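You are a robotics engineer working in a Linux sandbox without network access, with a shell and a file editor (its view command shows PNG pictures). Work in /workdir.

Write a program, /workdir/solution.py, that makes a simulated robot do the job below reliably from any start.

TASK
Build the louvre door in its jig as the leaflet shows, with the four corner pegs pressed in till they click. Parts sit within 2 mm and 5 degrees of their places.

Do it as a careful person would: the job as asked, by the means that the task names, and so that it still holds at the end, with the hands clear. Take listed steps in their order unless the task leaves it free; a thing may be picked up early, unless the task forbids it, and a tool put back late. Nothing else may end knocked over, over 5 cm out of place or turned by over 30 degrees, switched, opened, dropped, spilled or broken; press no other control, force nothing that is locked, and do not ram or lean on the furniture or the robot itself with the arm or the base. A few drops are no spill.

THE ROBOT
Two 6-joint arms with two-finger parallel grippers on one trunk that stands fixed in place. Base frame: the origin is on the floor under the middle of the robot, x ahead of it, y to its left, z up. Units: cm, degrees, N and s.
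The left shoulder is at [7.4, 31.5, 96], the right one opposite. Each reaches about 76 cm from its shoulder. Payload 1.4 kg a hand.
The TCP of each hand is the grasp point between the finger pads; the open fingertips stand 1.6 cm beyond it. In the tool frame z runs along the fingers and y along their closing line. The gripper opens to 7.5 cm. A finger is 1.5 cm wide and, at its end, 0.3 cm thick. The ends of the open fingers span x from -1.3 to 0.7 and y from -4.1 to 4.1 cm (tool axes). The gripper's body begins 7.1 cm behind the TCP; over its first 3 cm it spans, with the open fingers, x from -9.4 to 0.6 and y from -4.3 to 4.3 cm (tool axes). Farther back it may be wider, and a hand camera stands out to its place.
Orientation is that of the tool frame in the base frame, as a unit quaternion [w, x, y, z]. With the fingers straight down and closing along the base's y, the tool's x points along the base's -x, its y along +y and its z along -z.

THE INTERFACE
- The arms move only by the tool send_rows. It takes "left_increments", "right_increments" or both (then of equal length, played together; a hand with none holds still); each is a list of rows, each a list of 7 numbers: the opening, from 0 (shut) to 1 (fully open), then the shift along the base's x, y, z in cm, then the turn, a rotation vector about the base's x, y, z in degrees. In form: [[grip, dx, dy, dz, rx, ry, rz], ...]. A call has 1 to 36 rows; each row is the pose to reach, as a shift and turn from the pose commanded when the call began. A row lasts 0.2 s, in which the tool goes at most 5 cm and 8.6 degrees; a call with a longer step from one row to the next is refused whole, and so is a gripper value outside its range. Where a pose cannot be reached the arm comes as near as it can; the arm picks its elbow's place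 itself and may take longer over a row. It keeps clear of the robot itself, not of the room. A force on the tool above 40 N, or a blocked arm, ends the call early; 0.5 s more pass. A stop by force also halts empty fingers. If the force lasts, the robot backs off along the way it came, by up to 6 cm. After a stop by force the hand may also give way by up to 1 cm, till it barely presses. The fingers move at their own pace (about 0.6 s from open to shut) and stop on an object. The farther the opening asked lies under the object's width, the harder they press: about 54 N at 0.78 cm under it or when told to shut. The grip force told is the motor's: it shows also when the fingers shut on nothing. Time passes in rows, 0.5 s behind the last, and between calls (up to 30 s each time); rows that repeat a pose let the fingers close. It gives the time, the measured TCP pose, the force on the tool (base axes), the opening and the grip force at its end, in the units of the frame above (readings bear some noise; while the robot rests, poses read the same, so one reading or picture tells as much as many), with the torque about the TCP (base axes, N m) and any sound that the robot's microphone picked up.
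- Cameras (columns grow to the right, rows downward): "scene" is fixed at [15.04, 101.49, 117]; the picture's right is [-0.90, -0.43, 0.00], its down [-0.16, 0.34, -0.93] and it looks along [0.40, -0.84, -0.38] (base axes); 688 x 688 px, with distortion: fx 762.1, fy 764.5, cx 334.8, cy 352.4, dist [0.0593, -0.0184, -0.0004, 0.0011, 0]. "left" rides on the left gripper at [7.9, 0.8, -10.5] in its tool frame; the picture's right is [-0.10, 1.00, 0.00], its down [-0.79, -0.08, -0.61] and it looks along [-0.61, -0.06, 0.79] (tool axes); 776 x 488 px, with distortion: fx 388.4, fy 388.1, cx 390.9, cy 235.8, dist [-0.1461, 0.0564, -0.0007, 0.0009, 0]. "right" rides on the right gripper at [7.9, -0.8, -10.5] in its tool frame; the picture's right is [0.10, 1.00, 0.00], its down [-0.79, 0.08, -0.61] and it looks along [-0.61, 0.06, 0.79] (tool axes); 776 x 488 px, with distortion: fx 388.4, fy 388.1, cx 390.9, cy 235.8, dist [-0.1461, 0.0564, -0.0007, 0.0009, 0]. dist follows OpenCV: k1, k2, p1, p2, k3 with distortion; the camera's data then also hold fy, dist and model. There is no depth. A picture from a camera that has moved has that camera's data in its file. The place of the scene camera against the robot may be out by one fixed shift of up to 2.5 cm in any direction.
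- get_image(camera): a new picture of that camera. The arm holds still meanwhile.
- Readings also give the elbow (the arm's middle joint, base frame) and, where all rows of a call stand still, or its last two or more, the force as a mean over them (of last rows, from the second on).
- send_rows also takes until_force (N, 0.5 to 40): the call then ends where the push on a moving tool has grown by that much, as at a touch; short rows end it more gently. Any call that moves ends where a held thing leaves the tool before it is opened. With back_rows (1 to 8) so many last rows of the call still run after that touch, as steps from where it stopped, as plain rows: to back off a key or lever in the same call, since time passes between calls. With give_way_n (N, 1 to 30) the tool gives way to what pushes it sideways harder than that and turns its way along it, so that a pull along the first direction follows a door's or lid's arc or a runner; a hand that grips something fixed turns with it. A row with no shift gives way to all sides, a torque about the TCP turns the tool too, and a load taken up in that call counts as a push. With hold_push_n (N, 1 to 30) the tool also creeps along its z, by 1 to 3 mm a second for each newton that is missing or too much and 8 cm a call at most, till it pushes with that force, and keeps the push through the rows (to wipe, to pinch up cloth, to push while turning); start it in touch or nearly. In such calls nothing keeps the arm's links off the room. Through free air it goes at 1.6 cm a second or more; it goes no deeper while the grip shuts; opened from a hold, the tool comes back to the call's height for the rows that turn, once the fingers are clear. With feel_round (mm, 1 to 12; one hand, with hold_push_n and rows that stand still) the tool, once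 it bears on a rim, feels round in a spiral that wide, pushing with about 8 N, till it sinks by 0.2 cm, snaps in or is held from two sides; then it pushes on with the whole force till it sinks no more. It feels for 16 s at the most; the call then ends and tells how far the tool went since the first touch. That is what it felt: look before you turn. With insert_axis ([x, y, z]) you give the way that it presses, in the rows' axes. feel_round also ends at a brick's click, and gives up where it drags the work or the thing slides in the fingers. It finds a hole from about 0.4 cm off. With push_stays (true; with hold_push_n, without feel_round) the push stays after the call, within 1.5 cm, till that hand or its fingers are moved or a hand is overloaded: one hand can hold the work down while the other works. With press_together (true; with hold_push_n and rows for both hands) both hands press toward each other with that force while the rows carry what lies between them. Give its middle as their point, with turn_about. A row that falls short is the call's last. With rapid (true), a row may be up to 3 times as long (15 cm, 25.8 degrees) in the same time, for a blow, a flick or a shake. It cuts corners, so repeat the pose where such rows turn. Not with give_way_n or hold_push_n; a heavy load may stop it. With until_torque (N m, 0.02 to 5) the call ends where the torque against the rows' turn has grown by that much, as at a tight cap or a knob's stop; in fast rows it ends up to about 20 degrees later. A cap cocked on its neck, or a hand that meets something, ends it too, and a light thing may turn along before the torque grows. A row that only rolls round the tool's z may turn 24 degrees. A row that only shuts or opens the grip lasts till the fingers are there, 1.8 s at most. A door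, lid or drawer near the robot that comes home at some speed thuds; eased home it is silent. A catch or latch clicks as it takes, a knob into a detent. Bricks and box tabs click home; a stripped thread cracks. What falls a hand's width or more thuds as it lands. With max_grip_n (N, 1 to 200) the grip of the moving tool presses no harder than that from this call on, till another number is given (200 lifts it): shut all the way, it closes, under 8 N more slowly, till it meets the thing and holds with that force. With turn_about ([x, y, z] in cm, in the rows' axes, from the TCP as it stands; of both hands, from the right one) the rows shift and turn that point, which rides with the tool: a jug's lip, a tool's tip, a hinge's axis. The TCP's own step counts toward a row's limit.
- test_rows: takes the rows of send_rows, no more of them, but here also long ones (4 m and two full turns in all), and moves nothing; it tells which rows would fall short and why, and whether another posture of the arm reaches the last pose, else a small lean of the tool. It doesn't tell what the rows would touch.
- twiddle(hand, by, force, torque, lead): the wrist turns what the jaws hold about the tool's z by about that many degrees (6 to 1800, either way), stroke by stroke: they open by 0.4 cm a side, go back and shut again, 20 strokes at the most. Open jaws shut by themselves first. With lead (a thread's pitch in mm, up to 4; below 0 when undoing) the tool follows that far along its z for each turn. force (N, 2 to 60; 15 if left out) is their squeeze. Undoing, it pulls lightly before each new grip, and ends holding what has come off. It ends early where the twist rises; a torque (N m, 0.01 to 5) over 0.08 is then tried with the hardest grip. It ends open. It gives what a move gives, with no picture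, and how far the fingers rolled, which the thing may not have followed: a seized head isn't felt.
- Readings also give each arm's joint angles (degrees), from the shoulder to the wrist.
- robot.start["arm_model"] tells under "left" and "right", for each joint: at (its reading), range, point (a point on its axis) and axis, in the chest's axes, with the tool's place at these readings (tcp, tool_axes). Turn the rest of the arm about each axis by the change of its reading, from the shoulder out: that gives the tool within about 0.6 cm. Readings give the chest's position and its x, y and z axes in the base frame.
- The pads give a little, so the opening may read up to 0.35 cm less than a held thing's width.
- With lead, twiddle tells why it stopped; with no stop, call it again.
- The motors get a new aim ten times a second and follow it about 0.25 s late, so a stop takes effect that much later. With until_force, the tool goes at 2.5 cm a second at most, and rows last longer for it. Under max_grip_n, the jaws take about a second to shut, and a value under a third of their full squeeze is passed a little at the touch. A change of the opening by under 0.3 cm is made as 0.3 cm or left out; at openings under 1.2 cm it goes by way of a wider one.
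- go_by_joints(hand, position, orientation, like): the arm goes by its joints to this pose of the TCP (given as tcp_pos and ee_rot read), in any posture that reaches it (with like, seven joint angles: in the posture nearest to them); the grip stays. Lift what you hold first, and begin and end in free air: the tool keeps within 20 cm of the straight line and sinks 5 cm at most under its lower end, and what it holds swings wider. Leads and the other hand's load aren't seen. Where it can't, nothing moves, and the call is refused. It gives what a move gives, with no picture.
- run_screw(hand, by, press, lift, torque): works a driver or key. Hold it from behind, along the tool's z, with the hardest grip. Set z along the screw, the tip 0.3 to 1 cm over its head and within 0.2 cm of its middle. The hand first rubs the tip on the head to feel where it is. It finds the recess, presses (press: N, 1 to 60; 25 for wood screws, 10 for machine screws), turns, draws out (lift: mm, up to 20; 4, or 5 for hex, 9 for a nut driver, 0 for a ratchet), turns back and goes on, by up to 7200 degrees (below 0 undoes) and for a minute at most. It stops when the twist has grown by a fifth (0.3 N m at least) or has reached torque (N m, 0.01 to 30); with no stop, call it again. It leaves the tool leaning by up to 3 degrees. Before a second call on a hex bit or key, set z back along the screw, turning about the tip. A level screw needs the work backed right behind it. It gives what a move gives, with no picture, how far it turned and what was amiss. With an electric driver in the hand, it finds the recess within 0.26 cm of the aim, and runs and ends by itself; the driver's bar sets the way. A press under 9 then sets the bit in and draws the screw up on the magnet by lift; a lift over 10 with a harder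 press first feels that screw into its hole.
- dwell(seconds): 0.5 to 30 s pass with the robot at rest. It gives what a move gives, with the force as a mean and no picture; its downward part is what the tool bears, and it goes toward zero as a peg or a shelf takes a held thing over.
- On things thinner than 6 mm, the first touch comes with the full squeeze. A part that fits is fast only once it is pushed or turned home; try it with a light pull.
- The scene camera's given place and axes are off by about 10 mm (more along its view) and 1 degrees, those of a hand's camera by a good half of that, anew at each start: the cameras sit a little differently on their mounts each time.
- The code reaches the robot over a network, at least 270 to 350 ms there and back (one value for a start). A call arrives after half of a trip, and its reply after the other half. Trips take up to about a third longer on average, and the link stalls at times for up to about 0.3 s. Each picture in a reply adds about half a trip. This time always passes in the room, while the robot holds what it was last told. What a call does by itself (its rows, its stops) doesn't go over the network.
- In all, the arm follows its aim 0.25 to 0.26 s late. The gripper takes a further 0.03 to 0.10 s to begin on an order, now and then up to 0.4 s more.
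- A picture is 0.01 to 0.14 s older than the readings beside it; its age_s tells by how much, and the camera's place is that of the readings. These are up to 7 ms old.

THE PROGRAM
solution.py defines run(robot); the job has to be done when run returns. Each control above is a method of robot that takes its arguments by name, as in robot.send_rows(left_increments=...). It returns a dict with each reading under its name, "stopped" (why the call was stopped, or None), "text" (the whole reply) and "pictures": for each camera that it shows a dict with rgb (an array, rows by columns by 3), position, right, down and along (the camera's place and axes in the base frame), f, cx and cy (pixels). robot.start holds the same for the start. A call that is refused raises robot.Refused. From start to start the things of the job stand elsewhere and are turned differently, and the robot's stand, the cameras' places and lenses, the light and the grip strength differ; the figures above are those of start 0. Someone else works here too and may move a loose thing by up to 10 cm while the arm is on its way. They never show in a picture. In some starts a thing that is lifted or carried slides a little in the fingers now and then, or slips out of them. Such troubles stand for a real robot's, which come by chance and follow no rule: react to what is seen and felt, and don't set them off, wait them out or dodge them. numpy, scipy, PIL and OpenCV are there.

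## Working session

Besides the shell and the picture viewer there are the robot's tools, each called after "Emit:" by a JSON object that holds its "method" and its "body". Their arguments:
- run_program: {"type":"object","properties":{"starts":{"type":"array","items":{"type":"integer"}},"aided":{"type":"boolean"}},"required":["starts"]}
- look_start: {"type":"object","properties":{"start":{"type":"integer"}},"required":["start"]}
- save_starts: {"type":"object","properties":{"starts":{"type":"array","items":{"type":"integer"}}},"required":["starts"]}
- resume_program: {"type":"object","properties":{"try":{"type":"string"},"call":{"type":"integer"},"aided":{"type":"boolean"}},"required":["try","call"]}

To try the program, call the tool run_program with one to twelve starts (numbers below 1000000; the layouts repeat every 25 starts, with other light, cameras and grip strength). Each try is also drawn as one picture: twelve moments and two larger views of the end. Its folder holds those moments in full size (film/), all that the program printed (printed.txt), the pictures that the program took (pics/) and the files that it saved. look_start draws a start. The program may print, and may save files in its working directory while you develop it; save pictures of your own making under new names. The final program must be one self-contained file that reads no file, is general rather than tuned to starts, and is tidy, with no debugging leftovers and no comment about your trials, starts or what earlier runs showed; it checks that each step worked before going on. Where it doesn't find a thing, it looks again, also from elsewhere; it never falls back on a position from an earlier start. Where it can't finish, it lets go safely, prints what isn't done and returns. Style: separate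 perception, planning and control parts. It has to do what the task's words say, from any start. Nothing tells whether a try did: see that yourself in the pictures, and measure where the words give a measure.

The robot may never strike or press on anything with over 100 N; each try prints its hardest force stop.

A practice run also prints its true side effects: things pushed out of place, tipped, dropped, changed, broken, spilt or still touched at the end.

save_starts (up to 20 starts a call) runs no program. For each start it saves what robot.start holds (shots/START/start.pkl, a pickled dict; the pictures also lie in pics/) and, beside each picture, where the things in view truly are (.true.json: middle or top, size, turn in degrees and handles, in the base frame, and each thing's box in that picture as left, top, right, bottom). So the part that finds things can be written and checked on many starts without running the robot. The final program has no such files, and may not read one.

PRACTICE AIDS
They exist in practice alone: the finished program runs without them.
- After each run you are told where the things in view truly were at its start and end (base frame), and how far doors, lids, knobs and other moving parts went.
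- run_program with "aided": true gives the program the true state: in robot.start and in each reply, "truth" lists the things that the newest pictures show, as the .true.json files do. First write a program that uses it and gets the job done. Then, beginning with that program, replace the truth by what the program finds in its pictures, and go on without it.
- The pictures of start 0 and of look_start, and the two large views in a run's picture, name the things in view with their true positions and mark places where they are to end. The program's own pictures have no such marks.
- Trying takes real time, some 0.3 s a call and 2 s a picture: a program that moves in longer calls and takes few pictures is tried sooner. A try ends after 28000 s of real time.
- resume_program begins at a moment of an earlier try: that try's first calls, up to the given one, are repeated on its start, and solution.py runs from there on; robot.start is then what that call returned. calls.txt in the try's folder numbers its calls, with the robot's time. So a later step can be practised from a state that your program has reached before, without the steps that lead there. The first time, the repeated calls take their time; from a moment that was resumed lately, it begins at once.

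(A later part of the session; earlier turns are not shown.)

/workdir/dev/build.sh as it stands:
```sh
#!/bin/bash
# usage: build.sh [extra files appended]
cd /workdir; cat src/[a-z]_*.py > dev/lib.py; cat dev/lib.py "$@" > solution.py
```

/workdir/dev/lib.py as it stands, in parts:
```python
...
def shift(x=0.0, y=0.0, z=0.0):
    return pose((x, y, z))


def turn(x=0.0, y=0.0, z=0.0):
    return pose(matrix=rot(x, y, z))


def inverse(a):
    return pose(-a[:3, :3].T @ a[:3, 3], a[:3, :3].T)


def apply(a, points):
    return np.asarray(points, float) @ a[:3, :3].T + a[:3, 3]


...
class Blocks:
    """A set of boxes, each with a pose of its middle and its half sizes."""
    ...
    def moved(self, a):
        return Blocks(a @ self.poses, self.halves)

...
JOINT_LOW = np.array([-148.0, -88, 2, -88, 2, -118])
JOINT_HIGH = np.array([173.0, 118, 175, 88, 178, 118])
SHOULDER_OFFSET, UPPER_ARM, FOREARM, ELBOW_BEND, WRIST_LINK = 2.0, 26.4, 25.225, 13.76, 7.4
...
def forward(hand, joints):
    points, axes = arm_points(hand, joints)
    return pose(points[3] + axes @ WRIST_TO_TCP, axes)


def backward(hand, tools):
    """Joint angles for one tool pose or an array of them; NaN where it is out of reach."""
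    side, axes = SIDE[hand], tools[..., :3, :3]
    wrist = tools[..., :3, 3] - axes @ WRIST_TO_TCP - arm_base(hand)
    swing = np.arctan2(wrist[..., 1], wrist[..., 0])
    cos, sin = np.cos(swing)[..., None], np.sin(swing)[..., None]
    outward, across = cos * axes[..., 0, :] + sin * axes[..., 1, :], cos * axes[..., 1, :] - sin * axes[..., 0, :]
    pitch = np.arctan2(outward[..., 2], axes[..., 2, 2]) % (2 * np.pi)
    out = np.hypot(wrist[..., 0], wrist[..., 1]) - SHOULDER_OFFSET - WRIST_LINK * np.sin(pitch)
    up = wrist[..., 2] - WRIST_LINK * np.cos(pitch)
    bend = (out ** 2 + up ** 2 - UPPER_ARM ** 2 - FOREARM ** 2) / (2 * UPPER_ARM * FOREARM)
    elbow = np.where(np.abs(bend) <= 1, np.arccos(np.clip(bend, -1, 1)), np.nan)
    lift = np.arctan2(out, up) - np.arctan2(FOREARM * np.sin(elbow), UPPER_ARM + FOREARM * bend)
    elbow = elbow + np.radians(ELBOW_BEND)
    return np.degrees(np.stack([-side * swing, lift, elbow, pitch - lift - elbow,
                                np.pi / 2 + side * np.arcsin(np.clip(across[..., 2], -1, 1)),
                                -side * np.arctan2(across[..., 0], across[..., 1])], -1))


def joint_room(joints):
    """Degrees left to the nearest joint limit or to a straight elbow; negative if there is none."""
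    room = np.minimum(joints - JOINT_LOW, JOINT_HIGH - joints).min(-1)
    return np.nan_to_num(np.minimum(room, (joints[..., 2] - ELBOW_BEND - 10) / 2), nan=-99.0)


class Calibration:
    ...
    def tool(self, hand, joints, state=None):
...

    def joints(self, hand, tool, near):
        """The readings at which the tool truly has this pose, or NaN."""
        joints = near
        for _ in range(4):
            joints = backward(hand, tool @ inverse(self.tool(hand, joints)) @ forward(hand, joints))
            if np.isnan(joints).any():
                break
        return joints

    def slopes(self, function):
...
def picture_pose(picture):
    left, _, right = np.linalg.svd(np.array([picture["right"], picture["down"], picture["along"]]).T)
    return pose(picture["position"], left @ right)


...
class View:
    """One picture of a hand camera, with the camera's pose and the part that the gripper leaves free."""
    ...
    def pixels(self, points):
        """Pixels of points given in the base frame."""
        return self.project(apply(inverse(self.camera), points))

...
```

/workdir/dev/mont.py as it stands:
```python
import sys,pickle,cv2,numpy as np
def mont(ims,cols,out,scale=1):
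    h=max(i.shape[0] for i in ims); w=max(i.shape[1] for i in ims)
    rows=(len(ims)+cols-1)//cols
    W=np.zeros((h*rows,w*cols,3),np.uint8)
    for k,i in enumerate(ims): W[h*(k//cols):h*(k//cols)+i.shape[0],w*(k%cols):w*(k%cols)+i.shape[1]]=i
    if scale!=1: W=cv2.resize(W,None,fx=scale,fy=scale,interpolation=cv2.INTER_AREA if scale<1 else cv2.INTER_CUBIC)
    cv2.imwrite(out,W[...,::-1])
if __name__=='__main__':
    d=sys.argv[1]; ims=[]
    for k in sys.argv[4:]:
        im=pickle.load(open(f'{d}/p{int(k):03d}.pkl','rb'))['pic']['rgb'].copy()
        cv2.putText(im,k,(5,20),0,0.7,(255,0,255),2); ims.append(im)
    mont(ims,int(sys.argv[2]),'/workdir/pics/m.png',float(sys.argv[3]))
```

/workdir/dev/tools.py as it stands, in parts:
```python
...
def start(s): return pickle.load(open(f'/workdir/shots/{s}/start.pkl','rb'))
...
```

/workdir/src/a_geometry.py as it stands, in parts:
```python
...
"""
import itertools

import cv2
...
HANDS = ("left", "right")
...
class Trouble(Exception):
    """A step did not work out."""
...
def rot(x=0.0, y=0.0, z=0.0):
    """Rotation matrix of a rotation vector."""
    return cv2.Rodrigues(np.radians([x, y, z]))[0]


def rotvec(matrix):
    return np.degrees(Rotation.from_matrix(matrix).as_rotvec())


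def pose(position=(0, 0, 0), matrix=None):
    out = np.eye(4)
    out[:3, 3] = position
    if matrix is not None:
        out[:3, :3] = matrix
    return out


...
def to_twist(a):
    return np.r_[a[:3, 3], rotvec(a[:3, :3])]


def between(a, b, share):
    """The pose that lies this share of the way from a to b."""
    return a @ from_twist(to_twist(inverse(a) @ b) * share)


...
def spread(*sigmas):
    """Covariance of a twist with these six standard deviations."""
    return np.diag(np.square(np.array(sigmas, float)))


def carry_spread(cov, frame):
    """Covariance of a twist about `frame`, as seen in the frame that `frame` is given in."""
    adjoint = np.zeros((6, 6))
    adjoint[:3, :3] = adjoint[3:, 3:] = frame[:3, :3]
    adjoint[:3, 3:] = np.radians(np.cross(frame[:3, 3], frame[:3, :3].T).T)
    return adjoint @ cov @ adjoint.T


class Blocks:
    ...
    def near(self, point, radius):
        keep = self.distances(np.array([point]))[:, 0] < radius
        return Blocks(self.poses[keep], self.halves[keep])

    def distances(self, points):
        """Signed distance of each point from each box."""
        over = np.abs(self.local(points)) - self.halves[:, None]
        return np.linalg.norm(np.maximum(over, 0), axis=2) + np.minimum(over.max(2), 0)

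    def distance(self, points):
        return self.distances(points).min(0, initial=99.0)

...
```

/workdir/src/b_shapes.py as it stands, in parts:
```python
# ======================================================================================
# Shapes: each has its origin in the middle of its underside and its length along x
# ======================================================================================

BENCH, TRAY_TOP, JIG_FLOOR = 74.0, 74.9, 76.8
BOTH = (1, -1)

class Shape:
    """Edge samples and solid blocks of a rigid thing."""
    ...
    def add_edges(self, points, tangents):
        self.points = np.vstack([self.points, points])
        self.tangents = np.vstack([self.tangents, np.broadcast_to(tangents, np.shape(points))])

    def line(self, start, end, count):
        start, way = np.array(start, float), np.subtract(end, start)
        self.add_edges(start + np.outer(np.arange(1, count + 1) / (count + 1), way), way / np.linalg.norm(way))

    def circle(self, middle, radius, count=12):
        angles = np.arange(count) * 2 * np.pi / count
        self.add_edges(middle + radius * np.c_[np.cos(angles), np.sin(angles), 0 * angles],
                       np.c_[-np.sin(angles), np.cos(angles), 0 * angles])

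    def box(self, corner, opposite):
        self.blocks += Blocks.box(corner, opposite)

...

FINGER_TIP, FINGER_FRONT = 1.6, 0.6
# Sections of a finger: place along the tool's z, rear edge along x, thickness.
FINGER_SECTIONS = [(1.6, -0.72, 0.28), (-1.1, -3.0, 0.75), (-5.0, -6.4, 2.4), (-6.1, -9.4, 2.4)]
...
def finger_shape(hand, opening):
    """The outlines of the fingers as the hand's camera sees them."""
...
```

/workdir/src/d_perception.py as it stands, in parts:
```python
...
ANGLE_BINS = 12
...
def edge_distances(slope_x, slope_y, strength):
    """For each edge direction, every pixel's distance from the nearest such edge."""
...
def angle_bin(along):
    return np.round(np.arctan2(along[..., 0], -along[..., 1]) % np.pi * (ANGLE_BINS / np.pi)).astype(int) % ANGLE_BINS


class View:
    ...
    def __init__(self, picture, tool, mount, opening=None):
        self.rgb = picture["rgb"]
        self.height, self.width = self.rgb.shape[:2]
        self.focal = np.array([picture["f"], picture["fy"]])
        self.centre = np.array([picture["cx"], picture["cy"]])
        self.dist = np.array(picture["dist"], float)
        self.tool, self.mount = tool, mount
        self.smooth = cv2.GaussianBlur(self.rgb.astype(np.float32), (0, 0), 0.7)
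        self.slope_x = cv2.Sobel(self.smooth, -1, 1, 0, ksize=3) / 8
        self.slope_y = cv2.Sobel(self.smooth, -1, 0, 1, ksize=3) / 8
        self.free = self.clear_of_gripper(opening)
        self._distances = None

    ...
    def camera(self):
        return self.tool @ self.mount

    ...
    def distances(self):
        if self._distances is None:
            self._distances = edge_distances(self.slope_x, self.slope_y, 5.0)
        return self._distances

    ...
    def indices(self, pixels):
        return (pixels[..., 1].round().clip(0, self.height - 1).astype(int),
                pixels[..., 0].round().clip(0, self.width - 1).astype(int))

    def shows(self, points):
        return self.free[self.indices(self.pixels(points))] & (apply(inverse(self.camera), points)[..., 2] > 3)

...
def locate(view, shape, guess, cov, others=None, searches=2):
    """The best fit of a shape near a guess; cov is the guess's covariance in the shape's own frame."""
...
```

View /workdir/pics/m.png

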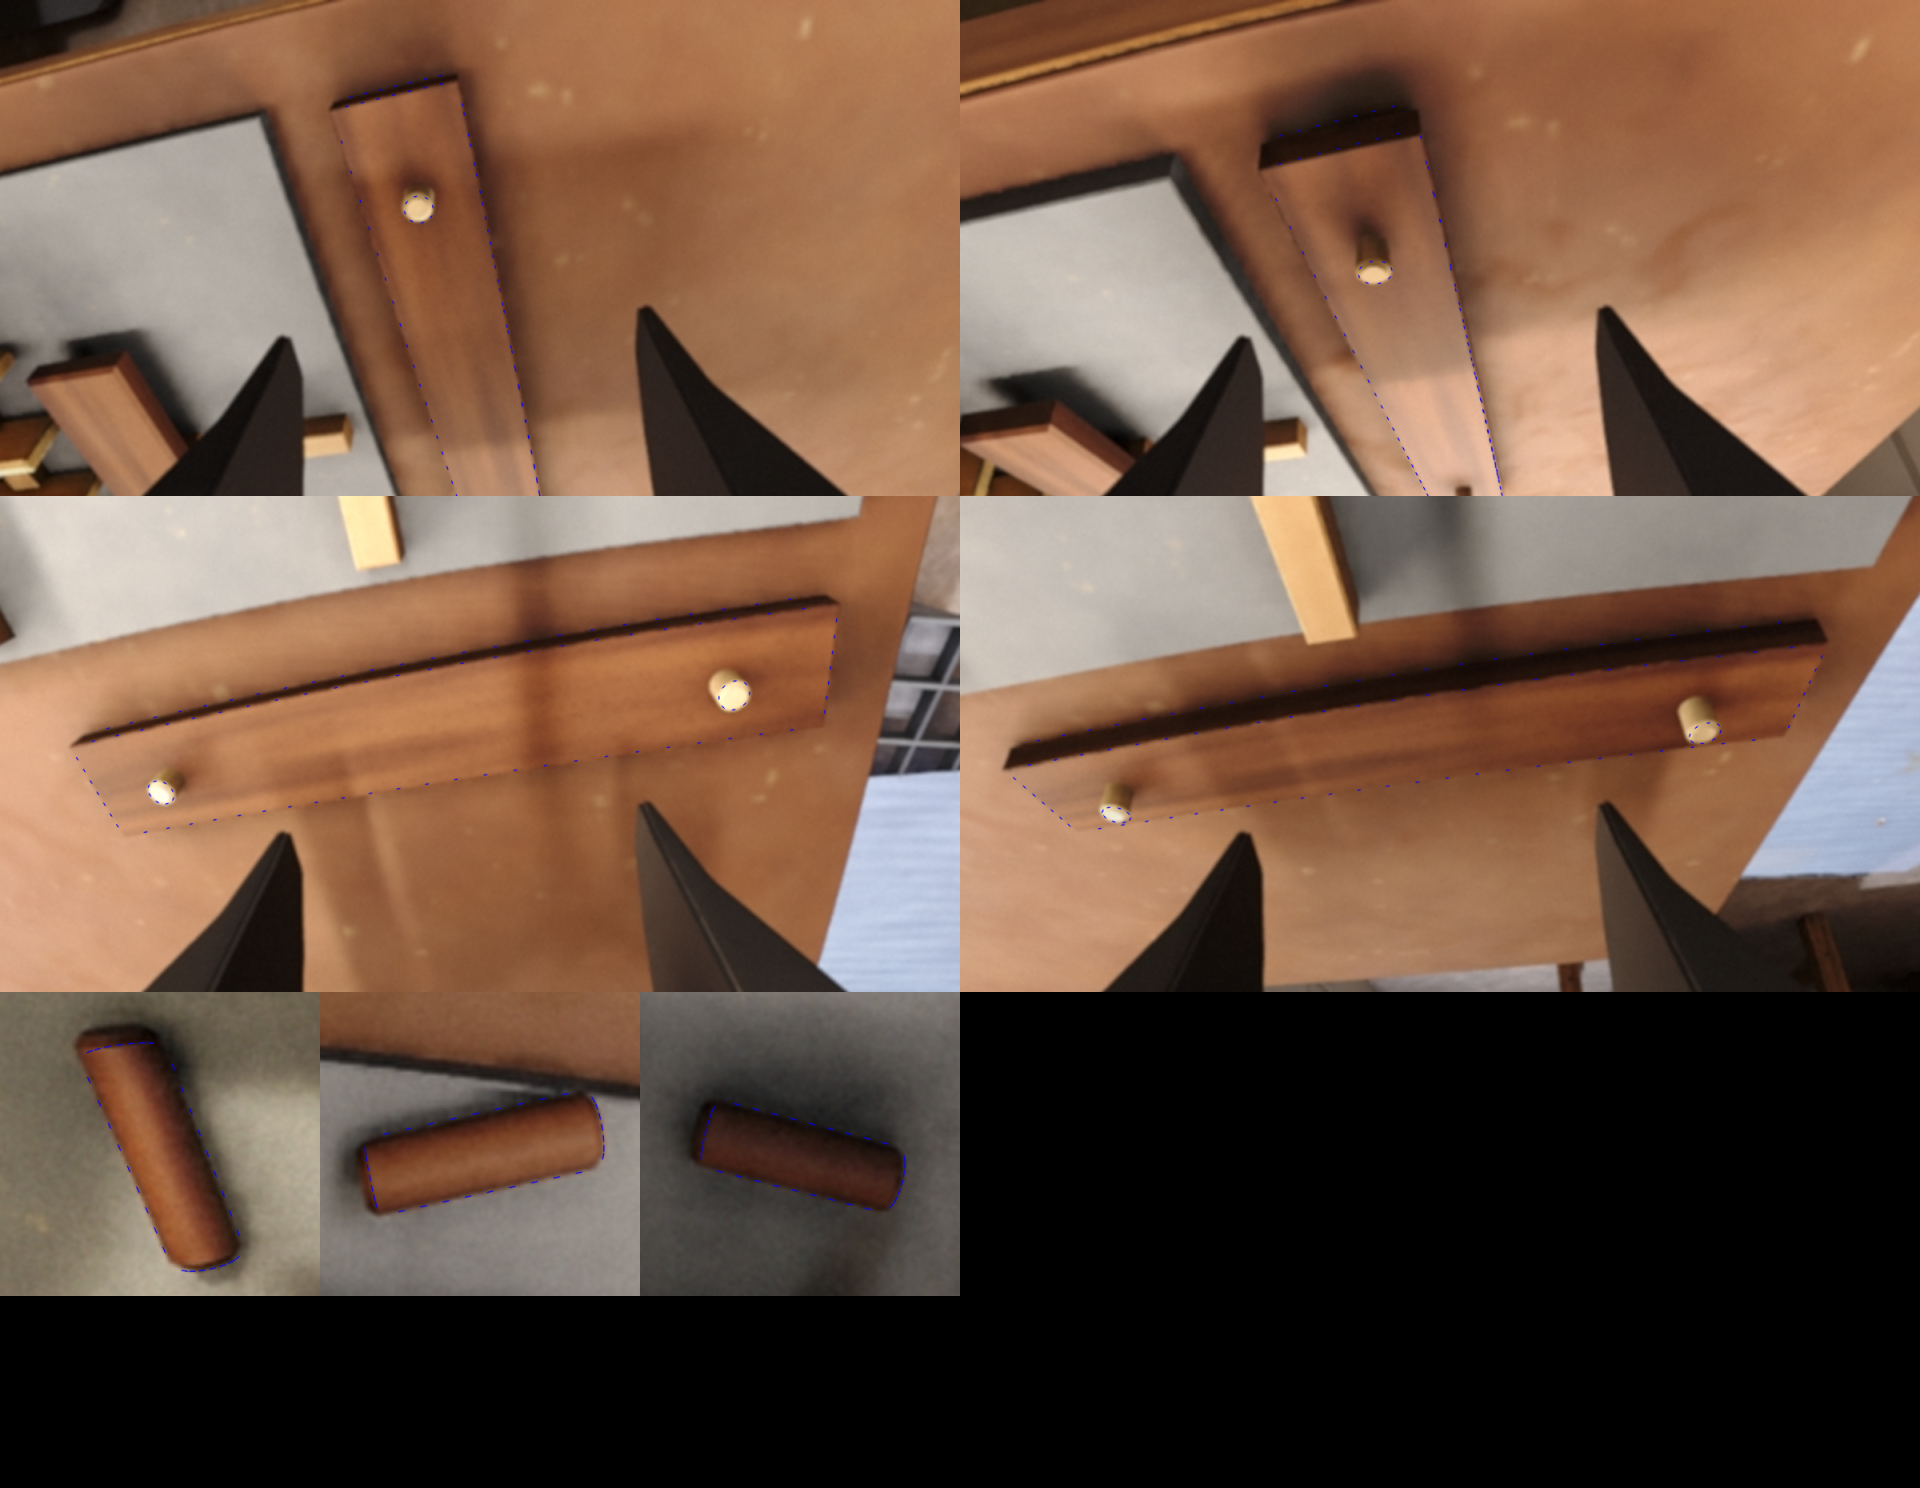

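```bash
cd /workdir; python3 - <<'E'
s=open('src/b_shapes.py').read()
s=s.replace("# Shapes: each has its origin in the middle of its underside and its length along x","# Shapes: a part has its origin in its middle and its length along x")
s=s.replace("BENCH, TRAY_TOP, JIG_FLOOR = 74.0, 74.9, 76.8\n","BENCH, TRAY_TOP, JIG_FLOOR = 74.0, 74.9, 76.6\nPANEL, DOOR_TOP, SLANT = 0.25, 2.8, 35.0\n")
a=s.index('FINGER_TIP, FINGER_FRONT')
s=s[:a]+'''class PegShape(Shape):
    """A chamfered cylinder, whose outline depends on where it is seen from."""

    RADIUS, HALF, CHAMFER = 0.49, 1.5, 0.11

    def __init__(self):
        super().__init__()
        self.box((-self.HALF, -0.33, -0.33), (self.HALF, 0.33, 0.33))

    def edges(self, eye):
        outline, shoulder = Shape(), self.HALF - self.CHAMFER
        facing, graze = np.arctan2(eye[2], eye[1]), np.arccos(min(self.RADIUS / np.hypot(eye[1], eye[2]), 1))
        angles = facing + np.arange(16) * np.pi / 8
        radial = np.c_[0 * angles, np.cos(angles), np.sin(angles)]
        for end in BOTH:
            flank = self.RADIUS * np.array([0, np.cos(facing + end * graze), np.sin(facing + end * graze)])
            outline.line(flank - (shoulder, 0, 0), flank + (shoulder, 0, 0), 10)
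            axial = np.array([end, 0, 0])
            for reach, radius, face in ((shoulder, self.RADIUS, radial), (self.HALF, self.RADIUS - self.CHAMFER, axial)):
                ring = reach * axial + radius * radial
                seen = (((eye - ring) * face).sum(1) > 0) | (((eye - ring) * (radial + axial)).sum(1) > 0)
                outline.add_edges(ring[seen], np.cross([1, 0, 0], radial[seen]))
        return outline.points, outline.tangents


def jig_shape():
    """The origin is the middle of the jig's floor; x points away from the red corners."""
    shape, length, width, depth = Shape(), 16.1, 13.3, JIG_FLOOR - BENCH
    shape.box((-length, -width, -depth), (length, width, 0))
    shape.box((-10.75, -7.75, 0), (10.75, 7.75, PANEL))
    for e in BOTH:
        for x, y, z, count in ((length, width, 0, 24), (length, width, -depth, 20), (10.75, 7.75, PANEL, 12)):
            shape.line((-x, e * y, z), (x, e * y, z), count)
            shape.line((e * x, -y, z), (e * x, y, z), count - 4)
        for t in BOTH:
            shape.line((e * length, t * width, 0), (e * length, t * width, -depth), 3)
            for z, bevel, sides in ((0, 0, 6), (0.79, 0, 2), (0.98, 0.21, 6)):
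                x, y = 14.59 + bevel, 11.59 + bevel
                ring = [(10.37, y), (x, y), (x, 7.37), (15.78, 7.37), (15.78, 12.78), (10.37, 12.78), (10.37, y)]
                for a, b, count in zip(ring, ring[1:], (6, 6, 2, 8, 8, 2)[:sides]):
                    shape.line((e * a[0], t * a[1], z), (e * b[0], t * b[1], z), count)
                for corner in ((10.37, y), (x, 7.37)) if z else ():
                    shape.box((e * corner[0], t * corner[1], 0), (e * 15.78, t * 12.78, z))
    return shape


def stile_shape(side):
    """The slots open toward -y on the left stile (side 1), toward +y on the right one, and sink toward +x."""
    shape, slope = Shape(), np.tan(np.radians(SLANT))
    outer, inner, back = 1.8 * side, -1.8 * side, -1.0 * side
    shape.box((-14.5, -1.8, -1.4), (14.5, 1.8, -0.08))
    shape.box((-10.88, -1.8, -0.08), (10.88, 1.8, 1.32))
    shape.line((-10.88, outer, 1.38), (10.88, outer, 1.38), 24)
    for e in BOTH:
        shape.line((-14.5, e * 1.8, -1.4), (14.5, e * 1.8, -1.4), 16)
        for y in (outer, inner):
            shape.line((e * 10.88, y, 0), (e * 14.5, y, 0), 5)
            shape.line((e * 10.88, y, 0), (e * 10.88, y, 1.4), 2)
            shape.line((e * 14.5, y, 0), (e * 14.5, y, -1.4), 2)
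        for x, z in ((14.5, -1.4), (14.5, 0), (10.88, 0), (10.88, 1.4)):
            shape.line((e * x, -1.8, z), (e * x, 1.8, z), 6)
        shape.circle((e * 12.7, 0, -0.08), 0.5, 10)
        shape.circle((e * 8.0, 0, 1.32), 0.41, 8)
    for x in np.arange(-9, 10, 2.0):
        shape.line((x - 0.39, inner, 1.37), (x - 0.39, back, 1.37), 2)
        shape.line((x - 1.2, back, 1.38), (x - 0.39, back, 1.38), 1)
        shape.line((x - 0.39, inner, 1.4), (x + 0.5, inner, 1.4), 1)
        for wall in (x - 0.22, x + 0.57):
            shape.line((wall - 1.2 * slope, inner, 1.2), (wall + 0.8 * slope, inner, -0.8), 3)
    return shape


def rail_shape():
    shape = Shape()
    shape.box((-11.5, -1.8, 0), (11.5, 1.8, 1.4))
    shape.box((-7.88, -1.78, -1.4), (7.88, 1.78, 0))
    for e in BOTH:
        shape.line((-11.5, e * 1.8, 1.4), (11.5, e * 1.8, 1.4), 26)
        shape.line((-7.88, e * 1.78, -1.4), (7.88, e * 1.78, -1.4), 12)
        for x, z in ((11.5, 1.4), (11.5, 0), (7.88, -1.4)):
            shape.line((e * x, -1.8, z), (e * x, 1.8, z), 6)
        for y in (1.79, -1.79):
            shape.line((e * 7.88, y, 0), (e * 11.5, y, 0), 4)
            shape.line((e * 7.88, y, 0), (e * 7.88, y, -1.4), 2)
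            shape.line((e * 11.5, y, 0), (e * 11.5, y, 1.4), 2)
        shape.circle((e * 9.7, 0, 1.4), 0.5, 12)
    return shape


def slat_shape():
    shape = Shape()
    for y, z in ((0.31, 1.11), (0.15, 1.3)):
        shape.box((-8.55, -y, -z), (8.55, y, z))
    for a, b in itertools.product(BOTH, BOTH):
        shape.line((-8.65, a * 0.31, b * 1.11), (8.65, a * 0.31, b * 1.11), 20)
        shape.line((-8.65, a * 0.15, b * 1.3), (8.65, a * 0.15, b * 1.3), 12)
        shape.line((a * 8.54, b * 0.31, -1.3), (a * 8.54, b * 0.31, 1.3), 5)
        shape.line((a * 8.64, -0.31, b * 1.17), (a * 8.64, 0.31, b * 1.17), 4)
    return shape


def strip_shape():
    shape = Shape()
    shape.box((-10.8, -1.66, 0.1), (10.8, 1.66, 0.88))
    for e in BOTH:
        for z in (0.1, 0.88):
            shape.line((-10.8, e * 1.68, z), (10.8, e * 1.68, z), 24)
        for z in (0.1, 0.95):
            shape.line((e * 10.8, -1.7, z), (e * 10.8, 1.7, z), 8)
        shape.circle((e * 8.0, 0, -0.92), 0.36, 8)
        shape.box((e * 8.0 - 0.25, -0.25, -0.92), (e * 8.0 + 0.25, 0.25, 0.1))
    return shape


'''+s[a:]
open('src/b_shapes.py','w').write(s)

s=open('src/c_arm.py').read()
s=s.replace('''"""Joint angles for one tool pose or an array of them; NaN where it is out of reach."""''','''"""Joint angles for one tool pose or an array of them; the elbow is straight where it is out of reach."""''')
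s=s.replace('''    bend = (out ** 2 + up ** 2 - UPPER_ARM ** 2 - FOREARM ** 2) / (2 * UPPER_ARM * FOREARM)
    elbow = np.where(np.abs(bend) <= 1, np.arccos(np.clip(bend, -1, 1)), np.nan)
''','''    bend = np.clip((out ** 2 + up ** 2 - UPPER_ARM ** 2 - FOREARM ** 2) / (2 * UPPER_ARM * FOREARM), -1, 1)
    elbow = np.arccos(bend)
''')
s=s.replace("return np.nan_to_num(np.minimum(room, (joints[..., 2] - ELBOW_BEND - 10) / 2), nan=-99.0)","return np.minimum(room, (joints[..., 2] - ELBOW_BEND - 10) / 2)")
s=s.replace('''    def joints(self, hand, tool, near):
        """The readings at which the tool truly has this pose, or NaN."""
        joints = near
        for _ in range(4):
            joints = backward(hand, tool @ inverse(self.tool(hand, joints)) @ forward(hand, joints))
            if np.isnan(joints).any():
                break
        return joints
''','''    def truly(self, hand, reading):
        """The true pose of the tool for a pose that is read."""
        joints = backward(hand, reading)
        return self.tool(hand, joints) @ inverse(forward(hand, joints)) @ reading

    def as_read(self, hand, tool):
        """The pose that is read when the tool truly has this one."""
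        reading = tool
        for _ in range(4):
            reading = tool @ inverse(self.truly(hand, reading)) @ reading
        return reading
''')
open('src/c_arm.py','w').write(s)
E
python3 - <<'E'
import cv2,glob
f=sorted(glob.glob('/workdir/runs/004_start20/film/*')); print(f)
ims=[cv2.imread(x) for x in (f[8],f[9],f[10])]
import numpy as np
print(ims[0].shape)
cv2.imwrite('/workdir/pics/m.png',np.hstack([cv2.resize(i[:520,100:560],None,fx=1.3,fy=1.3) for i in ims]))
E
```

```text
['/workdir/runs/004_start20/film/00_0s.png', '/workdir/runs/004_start20/film/01_6s.png', '/workdir/runs/004_start20/film/02_13s.png', '/workdir/runs/004_start20/film/03_19s.png', '/workdir/runs/004_start20/film/04_24s.png', '/workdir/runs/004_start20/film/05_30s.png', '/workdir/runs/004_start20/film/06_36s.png', '/workdir/runs/004_start20/film/07_41s.png', '/workdir/runs/004_start20/film/08_47s.png', '/workdir/runs/004_start20/film/09_55s.png', '/workdir/runs/004_start20/film/10_62s.png', '/workdir/runs/004_start20/film/11_65s.png']
(400, 640, 3)
```

View /workdir/pics/m.png

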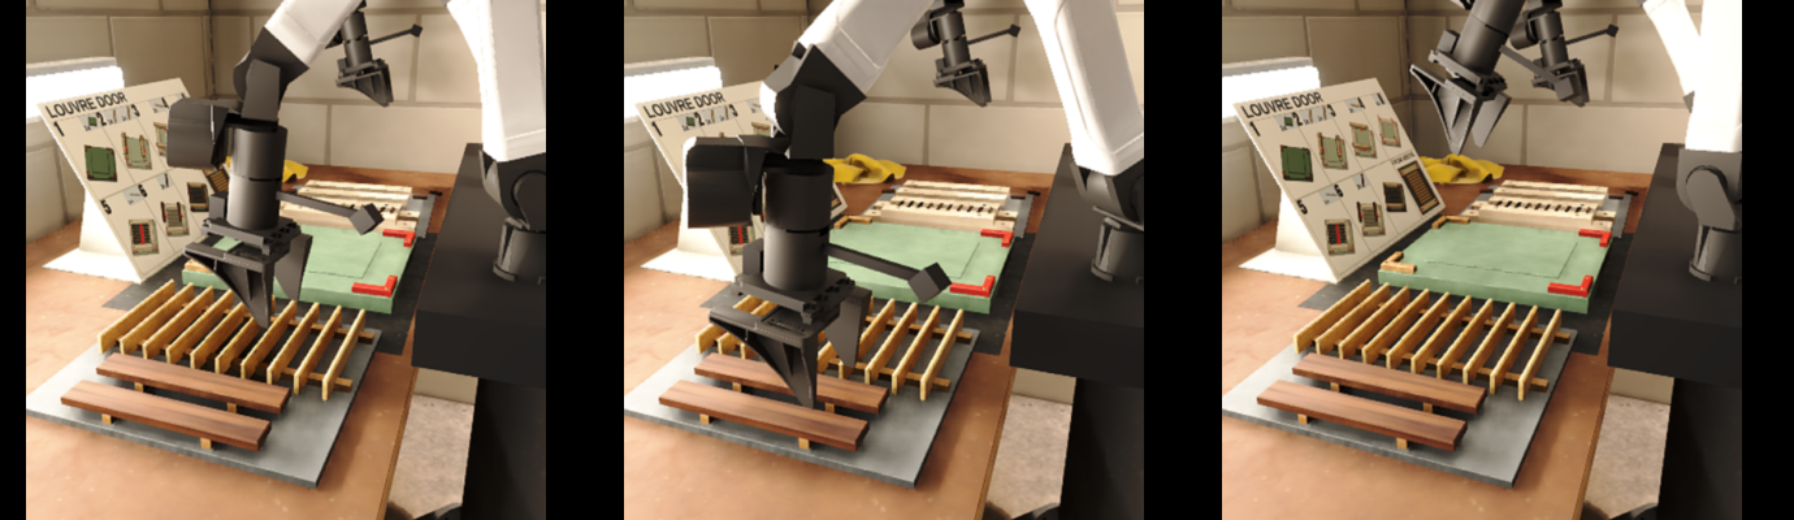

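```bash
cd /workdir; dev/build.sh; cd dev; python3 - <<'E'
from tools import *
ims=[]
for s,(jx,jy) in ((20,(37.5,9)),(13,(52.5,4)),(8,(32.5,14))):
    st=start(s); p=st['pictures']['scene']; v=View(p,np.eye(4),picture_pose(p)); im=v.rgb.copy()
    def box(b,col):
        for T,h in zip(b.poses,b.halves):
            C=np.array(list(itertools.product(BOTH,BOTH,BOTH)))
            for a,c in itertools.combinations(C,2):
                if (a!=c).sum()==1:
                    P=apply(T,np.linspace(a*h,c*h,12)); cv2.polylines(im,[v.pixels(P).round().astype(np.int32)],False,col,1,cv2.LINE_AA)
    box(Blocks.box((-10,-38,83),(13,38,90)),(0,255,0))
    box(Blocks.box((0,-17,0),(.1,17,26),shift(jx+20,jy,74)@turn(y=25)),(255,0,0))
    box(jig_shape().blocks.moved(shift(jx,jy,76.6)),(0,0,255))
    ims.append(im)
mont(ims,3,'/workdir/pics/m.png',.9)
E
```

```text
(no output)
```

View /workdir/pics/m.png

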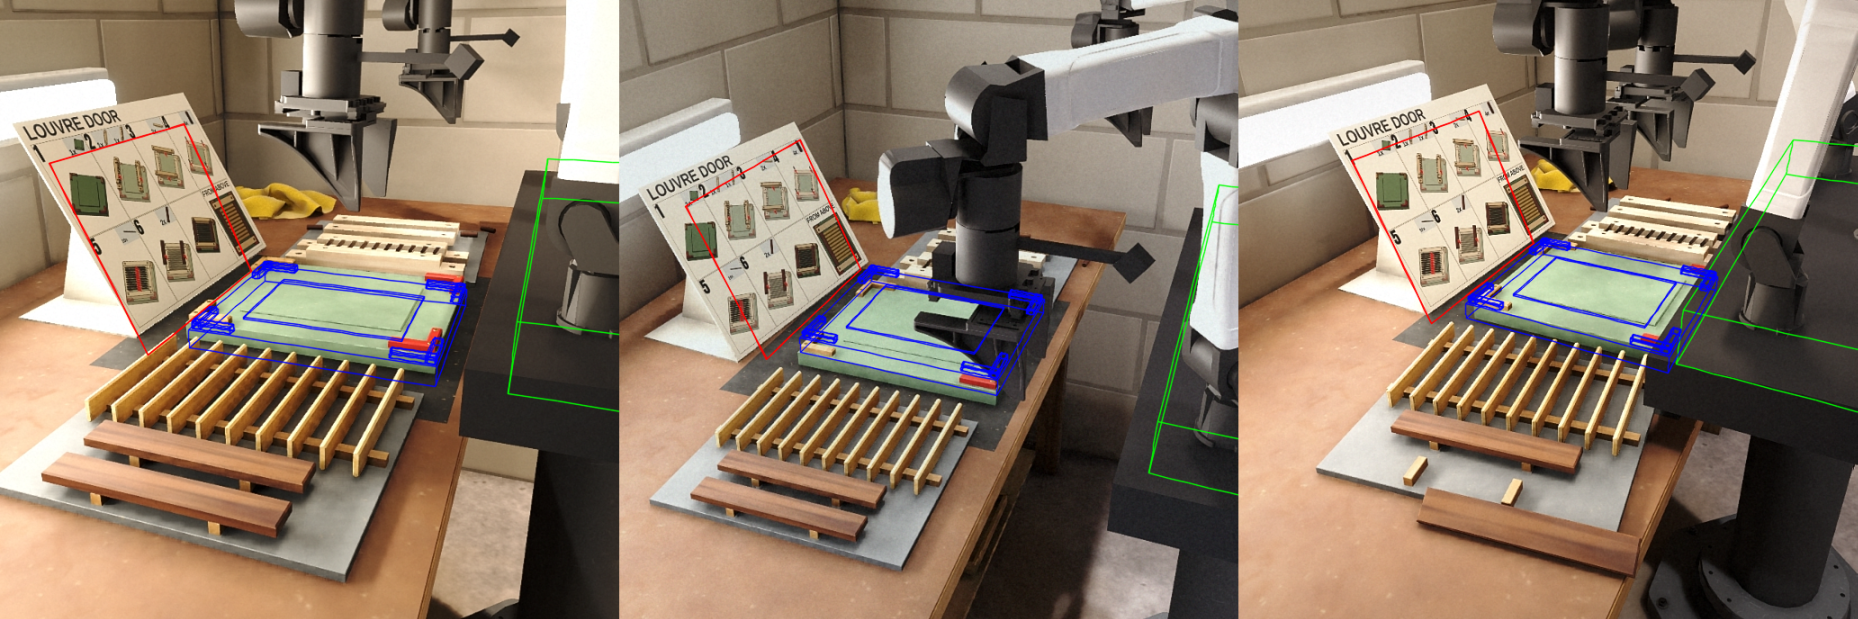

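```bash
cd /workdir/dev; python3 - <<'E'
from tools import *
from scipy.optimize import least_squares
obs={20:[(462,385),(460,435),(525,170)],13:[(494,490),(491,527),(576,207)],8:[(407,372),(412,412),(527,170)]}
V={s:View(start(s)['pictures']['scene'],np.eye(4),picture_pose(start(s)['pictures']['scene'])) for s in obs}
def res(p): 
    x,y,z0,z1=p[:4]; P=np.array([(x,y,z1),(x,y,z0),(x,-y,z1)])
    return np.concatenate([(V[s].pixels(P)-np.array(o)/.9).ravel() for s,o in obs.items()])
r=least_squares(res,[13,40,83,90]); print(r.x,r.fun)
obs={20:[(12,123),(182,93),(135,338),(267,245)],13:[(19,183),(175,122),(119,361),(244,260)],8:[(77,133),(250,85),(185,315),(322,222)]}
J={20:(37.5,9),13:(52.5,4),8:(32.5,14)}
def res(p):
    x0,x1,w,z1=p; return np.concatenate([(V[s].pixels(np.array([(x1,w,z1),(x1,-w,z1),(x0,w,74),(x0,-w,74)])+[*J[s],0])-np.array(o)/.9).ravel() for s,o in obs.items()])
r=least_squares(res,[20,30,17,100]); print(r.x,r.fun)
E
```

```text
[16.02 42.05 79.07 84.24] [  7.3   12.61   3.71  14.49   1.73  16.42   2.51 -11.44   0.08 -11.43   2.97  -2.39  -6.59  -7.13 -16.03  -9.57  10.37 -10.22]
[ 20.27  33.26  20.4  101.71] [ -4.96   7.7   -2.65   0.67  -3.43  31.03 -10.35  21.41  16.51   0.96   2.12 -13.62  16.69   9.27   3.93   1.61   1.05   0.5  -12.81  -3.11  -7.8   19.86 -22.65  15.83]
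```

```bash
cd /workdir; cat > src/f_planning.py <<'E'


# ======================================================================================
# Planning: clearances, routes, viewpoints
# ======================================================================================

CHEST = Blocks.box((-15, -43, 80), (13.5, 43, 90))
FINGERTIPS = shift(z=FINGER_TIP)


def pointing(yaw=0.0, pitch=0.0, roll=0.0):
    """Fingers down with the camera on the -x side; a positive pitch lowers the camera's side."""
    return turn(z=yaw) @ turn(x=roll) @ turn(y=180 - pitch)


@functools.cache
def gripper_cloud(opening):
    """Balls that cover the gripper, its camera and the wrist: x, y, z and radius, in the tool frame."""
    balls = []
    along, rear, thick = np.array(FINGER_SECTIONS)[::-1].T
    for z in (1.6, 1.1, 0.6, 0.0, -0.6, -1.2, -2, -3, -4, -5, -6.1):
        back, out = np.interp(z, along, rear), np.interp(z, along, thick)
        balls += [(x, side * (opening / 2 + y), z, 0.05 * (FINGER_TIP - z))
                  for x in np.linspace(back, FINGER_FRONT, 4) for y in (0, out) for side in BOTH]
    balls += [(x, y, z, 0.7) for x in (0.4, -3, -6, -9.2) for y in (-4.2, 0, 4.2) for z in (-7.2, -10)]
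    balls += [(-4.4, 0, -13, 3.6), (-4.4, 0, -17, 5.5), (1, 0, -12, 1.0), (4.5, 0, -11.5, 1.2), (8.3, 0, -11, 2.1)]
    return np.array(balls)


def clearance(tool, opening, obstacles, load=None):
    """The least gap between the obstacles and the gripper, or the points that it carries."""
    balls = gripper_cloud(round(opening, 1))
    if load is not None:
        balls = np.vstack([balls, np.c_[load, np.zeros(len(load))]])
    return (obstacles.near(tool[:3, 3], 26).distance(apply(tool, balls[:, :3])) - balls[:, 3]).min()


def joint_path(hand, stations, step=3.5, swing=6.0):
    """Tool poses, one to a row, that pass through these joint angles."""
    path = []
    for start, end in zip(stations, stations[1:]):
        probes = [forward(hand, joints) for joints in np.linspace(start, end, 7)]
        moves = np.array([to_twist(inverse(a) @ b) for a, b in zip(probes, probes[1:])])
        rows = 6 * max(np.linalg.norm(moves[:, :3], axis=1).max() / step,
                       np.linalg.norm(moves[:, 3:], axis=1).max() / swing)
        path += [forward(hand, joints) for joints in np.linspace(start, end, int(rows) + 2)[1:]]
    return path


def routes(hand, start, end):
    """Ways from one pose to another, from the shortest to the widest."""
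    def raised(tool, height, inward):
        joints = backward(hand, shift(z=height) @ tool)
        joints += np.array([0, -1, 1, 0, 0, 0]) * (inward + max(0, 28 - joints[2]) / 2)
        return np.clip(joints, JOINT_LOW + 2, JOINT_HIGH - 2)

    first, last = backward(hand, start), backward(hand, end)
    yield joint_path(hand, [first, last])
    for height, inward in ((2, 0), (4, 0), (7, 0), (5, 6), (10, 0), (10, 10), (14, 20)):
        yield joint_path(hand, [first, raised(start, height, inward), raised(end, height, inward), last])


def viewpoints(target, distance, yaw, pitch=0.0, roll=0.0):
    """Tool poses whose camera sees the target above the fingertips, from the wanted one outward."""
    options = sorted(itertools.product(range(0, -181, -15), BOTH, range(-30, 51, 5), (1, 0.85, 0.7, 1.2)),
                     key=lambda o: (o[0] / 35) ** 2 + ((o[2] - pitch) / 15) ** 2 + ((o[3] - 1) / 0.2) ** 2)
    for aside, side, dip, share in options:
        eye_line = shift(-7.9, 0, 10.5) @ shift(*(share * distance * rot(y=22) @ (0, 0, -1) * (-1, 1, 1)))
        yield pose(target) @ pointing(yaw + side * aside, dip, roll) @ eye_line
E
python3 - <<'E'
s=open('/workdir/src/f_planning.py').read()
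s=s.replace("eye_line = shift(-7.9, 0, 10.5) @ shift(*(share * distance * rot(y=22) @ (0, 0, -1) * (-1, 1, 1)))","eye_line = shift(*(share * distance * rot(y=-22) @ (0, 0, -1) - (7.9, 0, -10.5)))")
open('/workdir/src/f_planning.py','w').write(s)
s=open('/workdir/src/a_geometry.py').read()
s=s.replace("import itertools\n","import functools\nimport itertools\n")
open('/workdir/src/a_geometry.py','w').write(s)
s=open('/workdir/src/d_perception.py').read()
s=s.replace("self._distances = edge_distances(self.slope_x, self.slope_y, 5.0)","""grain = np.median(np.abs(self.slope_x).max(2))
            self._distances = edge_distances(self.slope_x, self.slope_y, np.clip(4.5 * grain, 3.0, 6.0))""")
s+='''

def propose(view, outline, inside, has_colour, height, cell, blur, yaws, count):
    """Flat poses at which an outline at this height matches edges and has the right colour within."""
    xs, ys = (np.arange(-38, 38, cell) + view.camera[axis, 3] + 22 * view.camera[axis, 2] for axis in (0, 1))
    ground = np.stack([*np.meshgrid(xs, ys, indexing="ij"), np.full((len(xs), len(ys)), height)], -1)
    pixels, shown = view.pixels(ground), view.shows(ground)
    rows, columns = view.indices(pixels)
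    scale = view.focal[0] / np.linalg.norm(ground - view.camera[:3, 3], axis=2)
    per_x, per_y = np.gradient(pixels, axis=(0, 1))
    margin = int(np.linalg.norm(outline.points, axis=1).max() / cell) + 2

    def layer(values):
        return np.pad(values * shown, margin).astype(np.float32)

    layers = []
    for angle in np.arange(ANGLE_BINS) * np.pi / ANGLE_BINS:
        away = view.distances[angle_bin(per_x * np.cos(angle) + per_y * np.sin(angle)), rows, columns] / scale
        layers.append(layer(1 / (1 + (away / blur) ** 2) - 0.4))
    colour = layer(np.where(has_colour(view.smooth[rows, columns]), 0.2, -1.0))
    best, best_yaw = np.zeros(shown.shape, np.float32), np.zeros(shown.shape)
    for yaw in yaws:
        spin = rot(z=yaw)
        along = outline.tangents @ spin.T
        bins = np.round(np.arctan2(along[:, 1], along[:, 0]) * ANGLE_BINS / np.pi).astype(int) % ANGLE_BINS
        places = np.round(np.vstack([outline.points, inside]) @ spin.T / cell).astype(int) + margin
        score = sum(source[x:x + len(xs), y:y + len(ys)]
                    for source, (x, y, _) in zip([layers[k] for k in bins] + [colour] * len(inside), places))
        best_yaw[score > best] = yaw
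        np.maximum(best, score, out=best)
    best /= 0.6 * len(outline.points) + 0.2 * len(inside)
    peaks = np.argwhere((best == cv2.dilate(best, np.ones((int(2 / cell) | 1,) * 2))) & (best > 0.3))
    peaks = sorted(peaks.tolist(), key=lambda peak: -best[peak[0], peak[1]])[:count]
    return [pose(ground[x, y], rot(z=best_yaw[x, y])) for x, y in peaks]


def rectangle(length, width, spacing):
    """The outline of a rectangle with these half sizes, and some points within it."""
    outline = Shape()
    for e in BOTH:
        outline.line((-length, e * width, 0), (length, e * width, 0), int(2 * length / spacing))
        outline.line((e * length, -width, 0), (e * length, width, 0), max(3, int(2 * width / spacing)))
    along = np.linspace(-0.85, 0.85, max(6, int(length / spacing)))
    return outline, np.c_[along * length, np.resize([0.45, -0.45], len(along)) * width, 0 * along]
'''
open('/workdir/src/d_perception.py','w').write(s)
E
cat > src/h_control.py <<'E'


# ======================================================================================
# Control: one arm with its gripper and camera
# ======================================================================================

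FULL_OPENING, NARROW = 7.5, 1.3


class Arm:
    """Moves are given as true poses of the tool; the calibration turns them into what the motors read."""

    def __init__(self, robot, hand, calibration):
        self.robot, self.hand, self.calibration = robot, hand, calibration
        self.note(robot.start)
        self.aim, self.opening = self.reading, self.width
        self.given_mount = inverse(self.reading) @ picture_pose(robot.start["pictures"][hand])
        self.mount = self.given_mount

    def note(self, reply):
        w, x, y, z = reply[f"{self.hand}_ee_rot"]
        self.reading = pose(reply[f"{self.hand}_tcp_pos"], Rotation.from_quat([x, y, z, w]).as_matrix())
        self.width, self.reply = reply[f"{self.hand}_gripper_width"], reply

    @property
    def tool(self):
        return self.calibration.truly(self.hand, self.reading)

    def as_read(self, tool):
        return self.calibration.as_read(self.hand, tool)

    def reaches(self, tool, room=2.0):
        return joint_room(backward(self.hand, self.as_read(tool))) > room

    def play(self, readings, **options):
        """Send these poses as rows; tells whether they all ran."""
        while readings:
            rows = [np.r_[self.opening / FULL_OPENING, at[:3, 3] - self.aim[:3, 3], rotvec(at[:3, :3] @ self.aim[:3, :3].T)]
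                    for at in readings[:36]]
            rows = list(itertools.takewhile(lambda row: np.linalg.norm(row[4:]) < 125, rows))
            reply = self.robot.send_rows(**{f"{self.hand}_increments": np.round(rows, 4).tolist()}, **options)
            self.note(reply)
            if reply["stopped"] or any("out of reach" in key for key in reply):
                self.aim = self.reading
                return False
            self.aim, readings = readings[len(rows) - 1], readings[len(rows):]
        return True

    def line(self, reading, step, **options):
        move = to_twist(inverse(self.aim) @ reading)
        rows = int(max(np.linalg.norm(move[:3]) / step, np.linalg.norm(move[3:]) / min(6, 3 * step))) + 1
        return self.play([between(self.aim, reading, row / rows) for row in range(1, rows + 1)], **options)

    def move(self, tool, step=2.0, **options):
        """Go in a straight line."""
        return self.line(self.as_read(tool), step, **options)

    def miss(self, tool, points):
        return np.linalg.norm(apply(self.tool, points) - apply(tool, points), axis=1).max()

    def settle(self, tool, points=((0, 0, FINGER_TIP),), tolerance=0.12, tries=4):
        """In free air: correct the aim until these points of the tool are where they should be."""
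        for _ in range(tries):
            if self.miss(tool, points) < tolerance:
                break
            self.aim = between(self.aim, self.reading, 0.65)
            self.move(tool)

    def grip(self, opening, **options):
        self.opening = opening
        self.play([self.aim], **options)

    def travel(self, tool, obstacles, load=None, opening=None):
        """Go to a pose by the shortest way that is free."""
        widest = max(self.width, opening or 0)

        def gap(reading):
            return clearance(self.calibration.truly(self.hand, reading), widest, obstacles, load)

        end = self.as_read(tool)
        needed, tried = min(1.2, gap(self.aim) - 0.1, gap(end) - 0.1), []
        for path in routes(self.hand, self.aim, end):
            tried.append((min(map(gap, path)), path))
            if tried[-1][0] > needed:
                break
        least, path = max(tried, key=lambda entry: entry[0])
        if least < min(needed, 0):
            raise Trouble("no free way for the arm")
        self.opening = self.opening if opening is None else opening
        path[0] = between(self.aim, path[0], 0.4)
        if not (self.play(self.bridge(path + [end])) and self.play([])):
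            raise Trouble("the arm was stopped on its way")

    def bridge(self, path):
        """The same path with rows put in where a step is too long."""
        rows = [self.aim]
        for reading in path:
            move = to_twist(inverse(rows[-1]) @ reading)
            count = int(max(np.linalg.norm(move[:3]) / 4.5, np.linalg.norm(move[3:]) / 6.8)) + 1
            rows += [between(rows[-1], reading, row / count) for row in range(1, count + 1)]
        return rows[1:]

    def look(self):
        picture = self.robot.get_image(camera=self.hand)["pictures"][self.hand]
        self.reading = picture_pose(picture) @ inverse(self.given_mount)
        return View(picture, self.tool, self.mount, self.width)

    def find_camera(self, pictures):
        """Find where the camera truly sits from the fingers in these pictures, each given with its opening."""
        prior = carry_spread(spread(0.3, 0.3, 0.8, 0.35, 0.35, 0.35), self.given_mount)
        place, cov = np.eye(4), prior
        for picture, opening in pictures:
            fit = locate(View(picture, np.eye(4), self.given_mount), finger_shape(self.hand, opening), place, cov, searches=4)
            if fit.share > 0.6:
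                place, cov = fit.pose, fit.cov
        self.mount = inverse(place) @ self.given_mount
        return cov is not prior
E
python3 - <<'E'
s=open('/workdir/src/h_control.py').read()
s=s.replace("""        path[0] = between(self.aim, path[0], 0.4)
        if not (self.play(self.bridge(path + [end])) and self.play([])):""","""        if not self.play(self.bridge(path + [end])):""")
open('/workdir/src/h_control.py','w').write(s)
s=open('/workdir/src/d_perception.py').read()
s=s.replace('''        self.rgb = picture["rgb"]
''','''        self.picture, self.rgb = picture, picture["rgb"]
''')
open('/workdir/src/d_perception.py','w').write(s)
E
cat > dev/t13.py <<'E'
from tools import *
def is_green(c): return (c[...,1]>c[...,0]-2)&(c[...,1]>c[...,2]+4)
ims=[]
for s in range(27):
    st=start(s); row=[]
    for h in HANDS:
        im=st['pictures'][h]['rgb']; 
    ims.append(cv2.resize(st['pictures']['right']['rgb'],None,fx=.4,fy=.4,interpolation=cv2.INTER_AREA))
mont(ims[:24],6,'/workdir/pics/m.png')
E
dev/build.sh; cd dev; python3 t13.py
```

```text
(no output)
```

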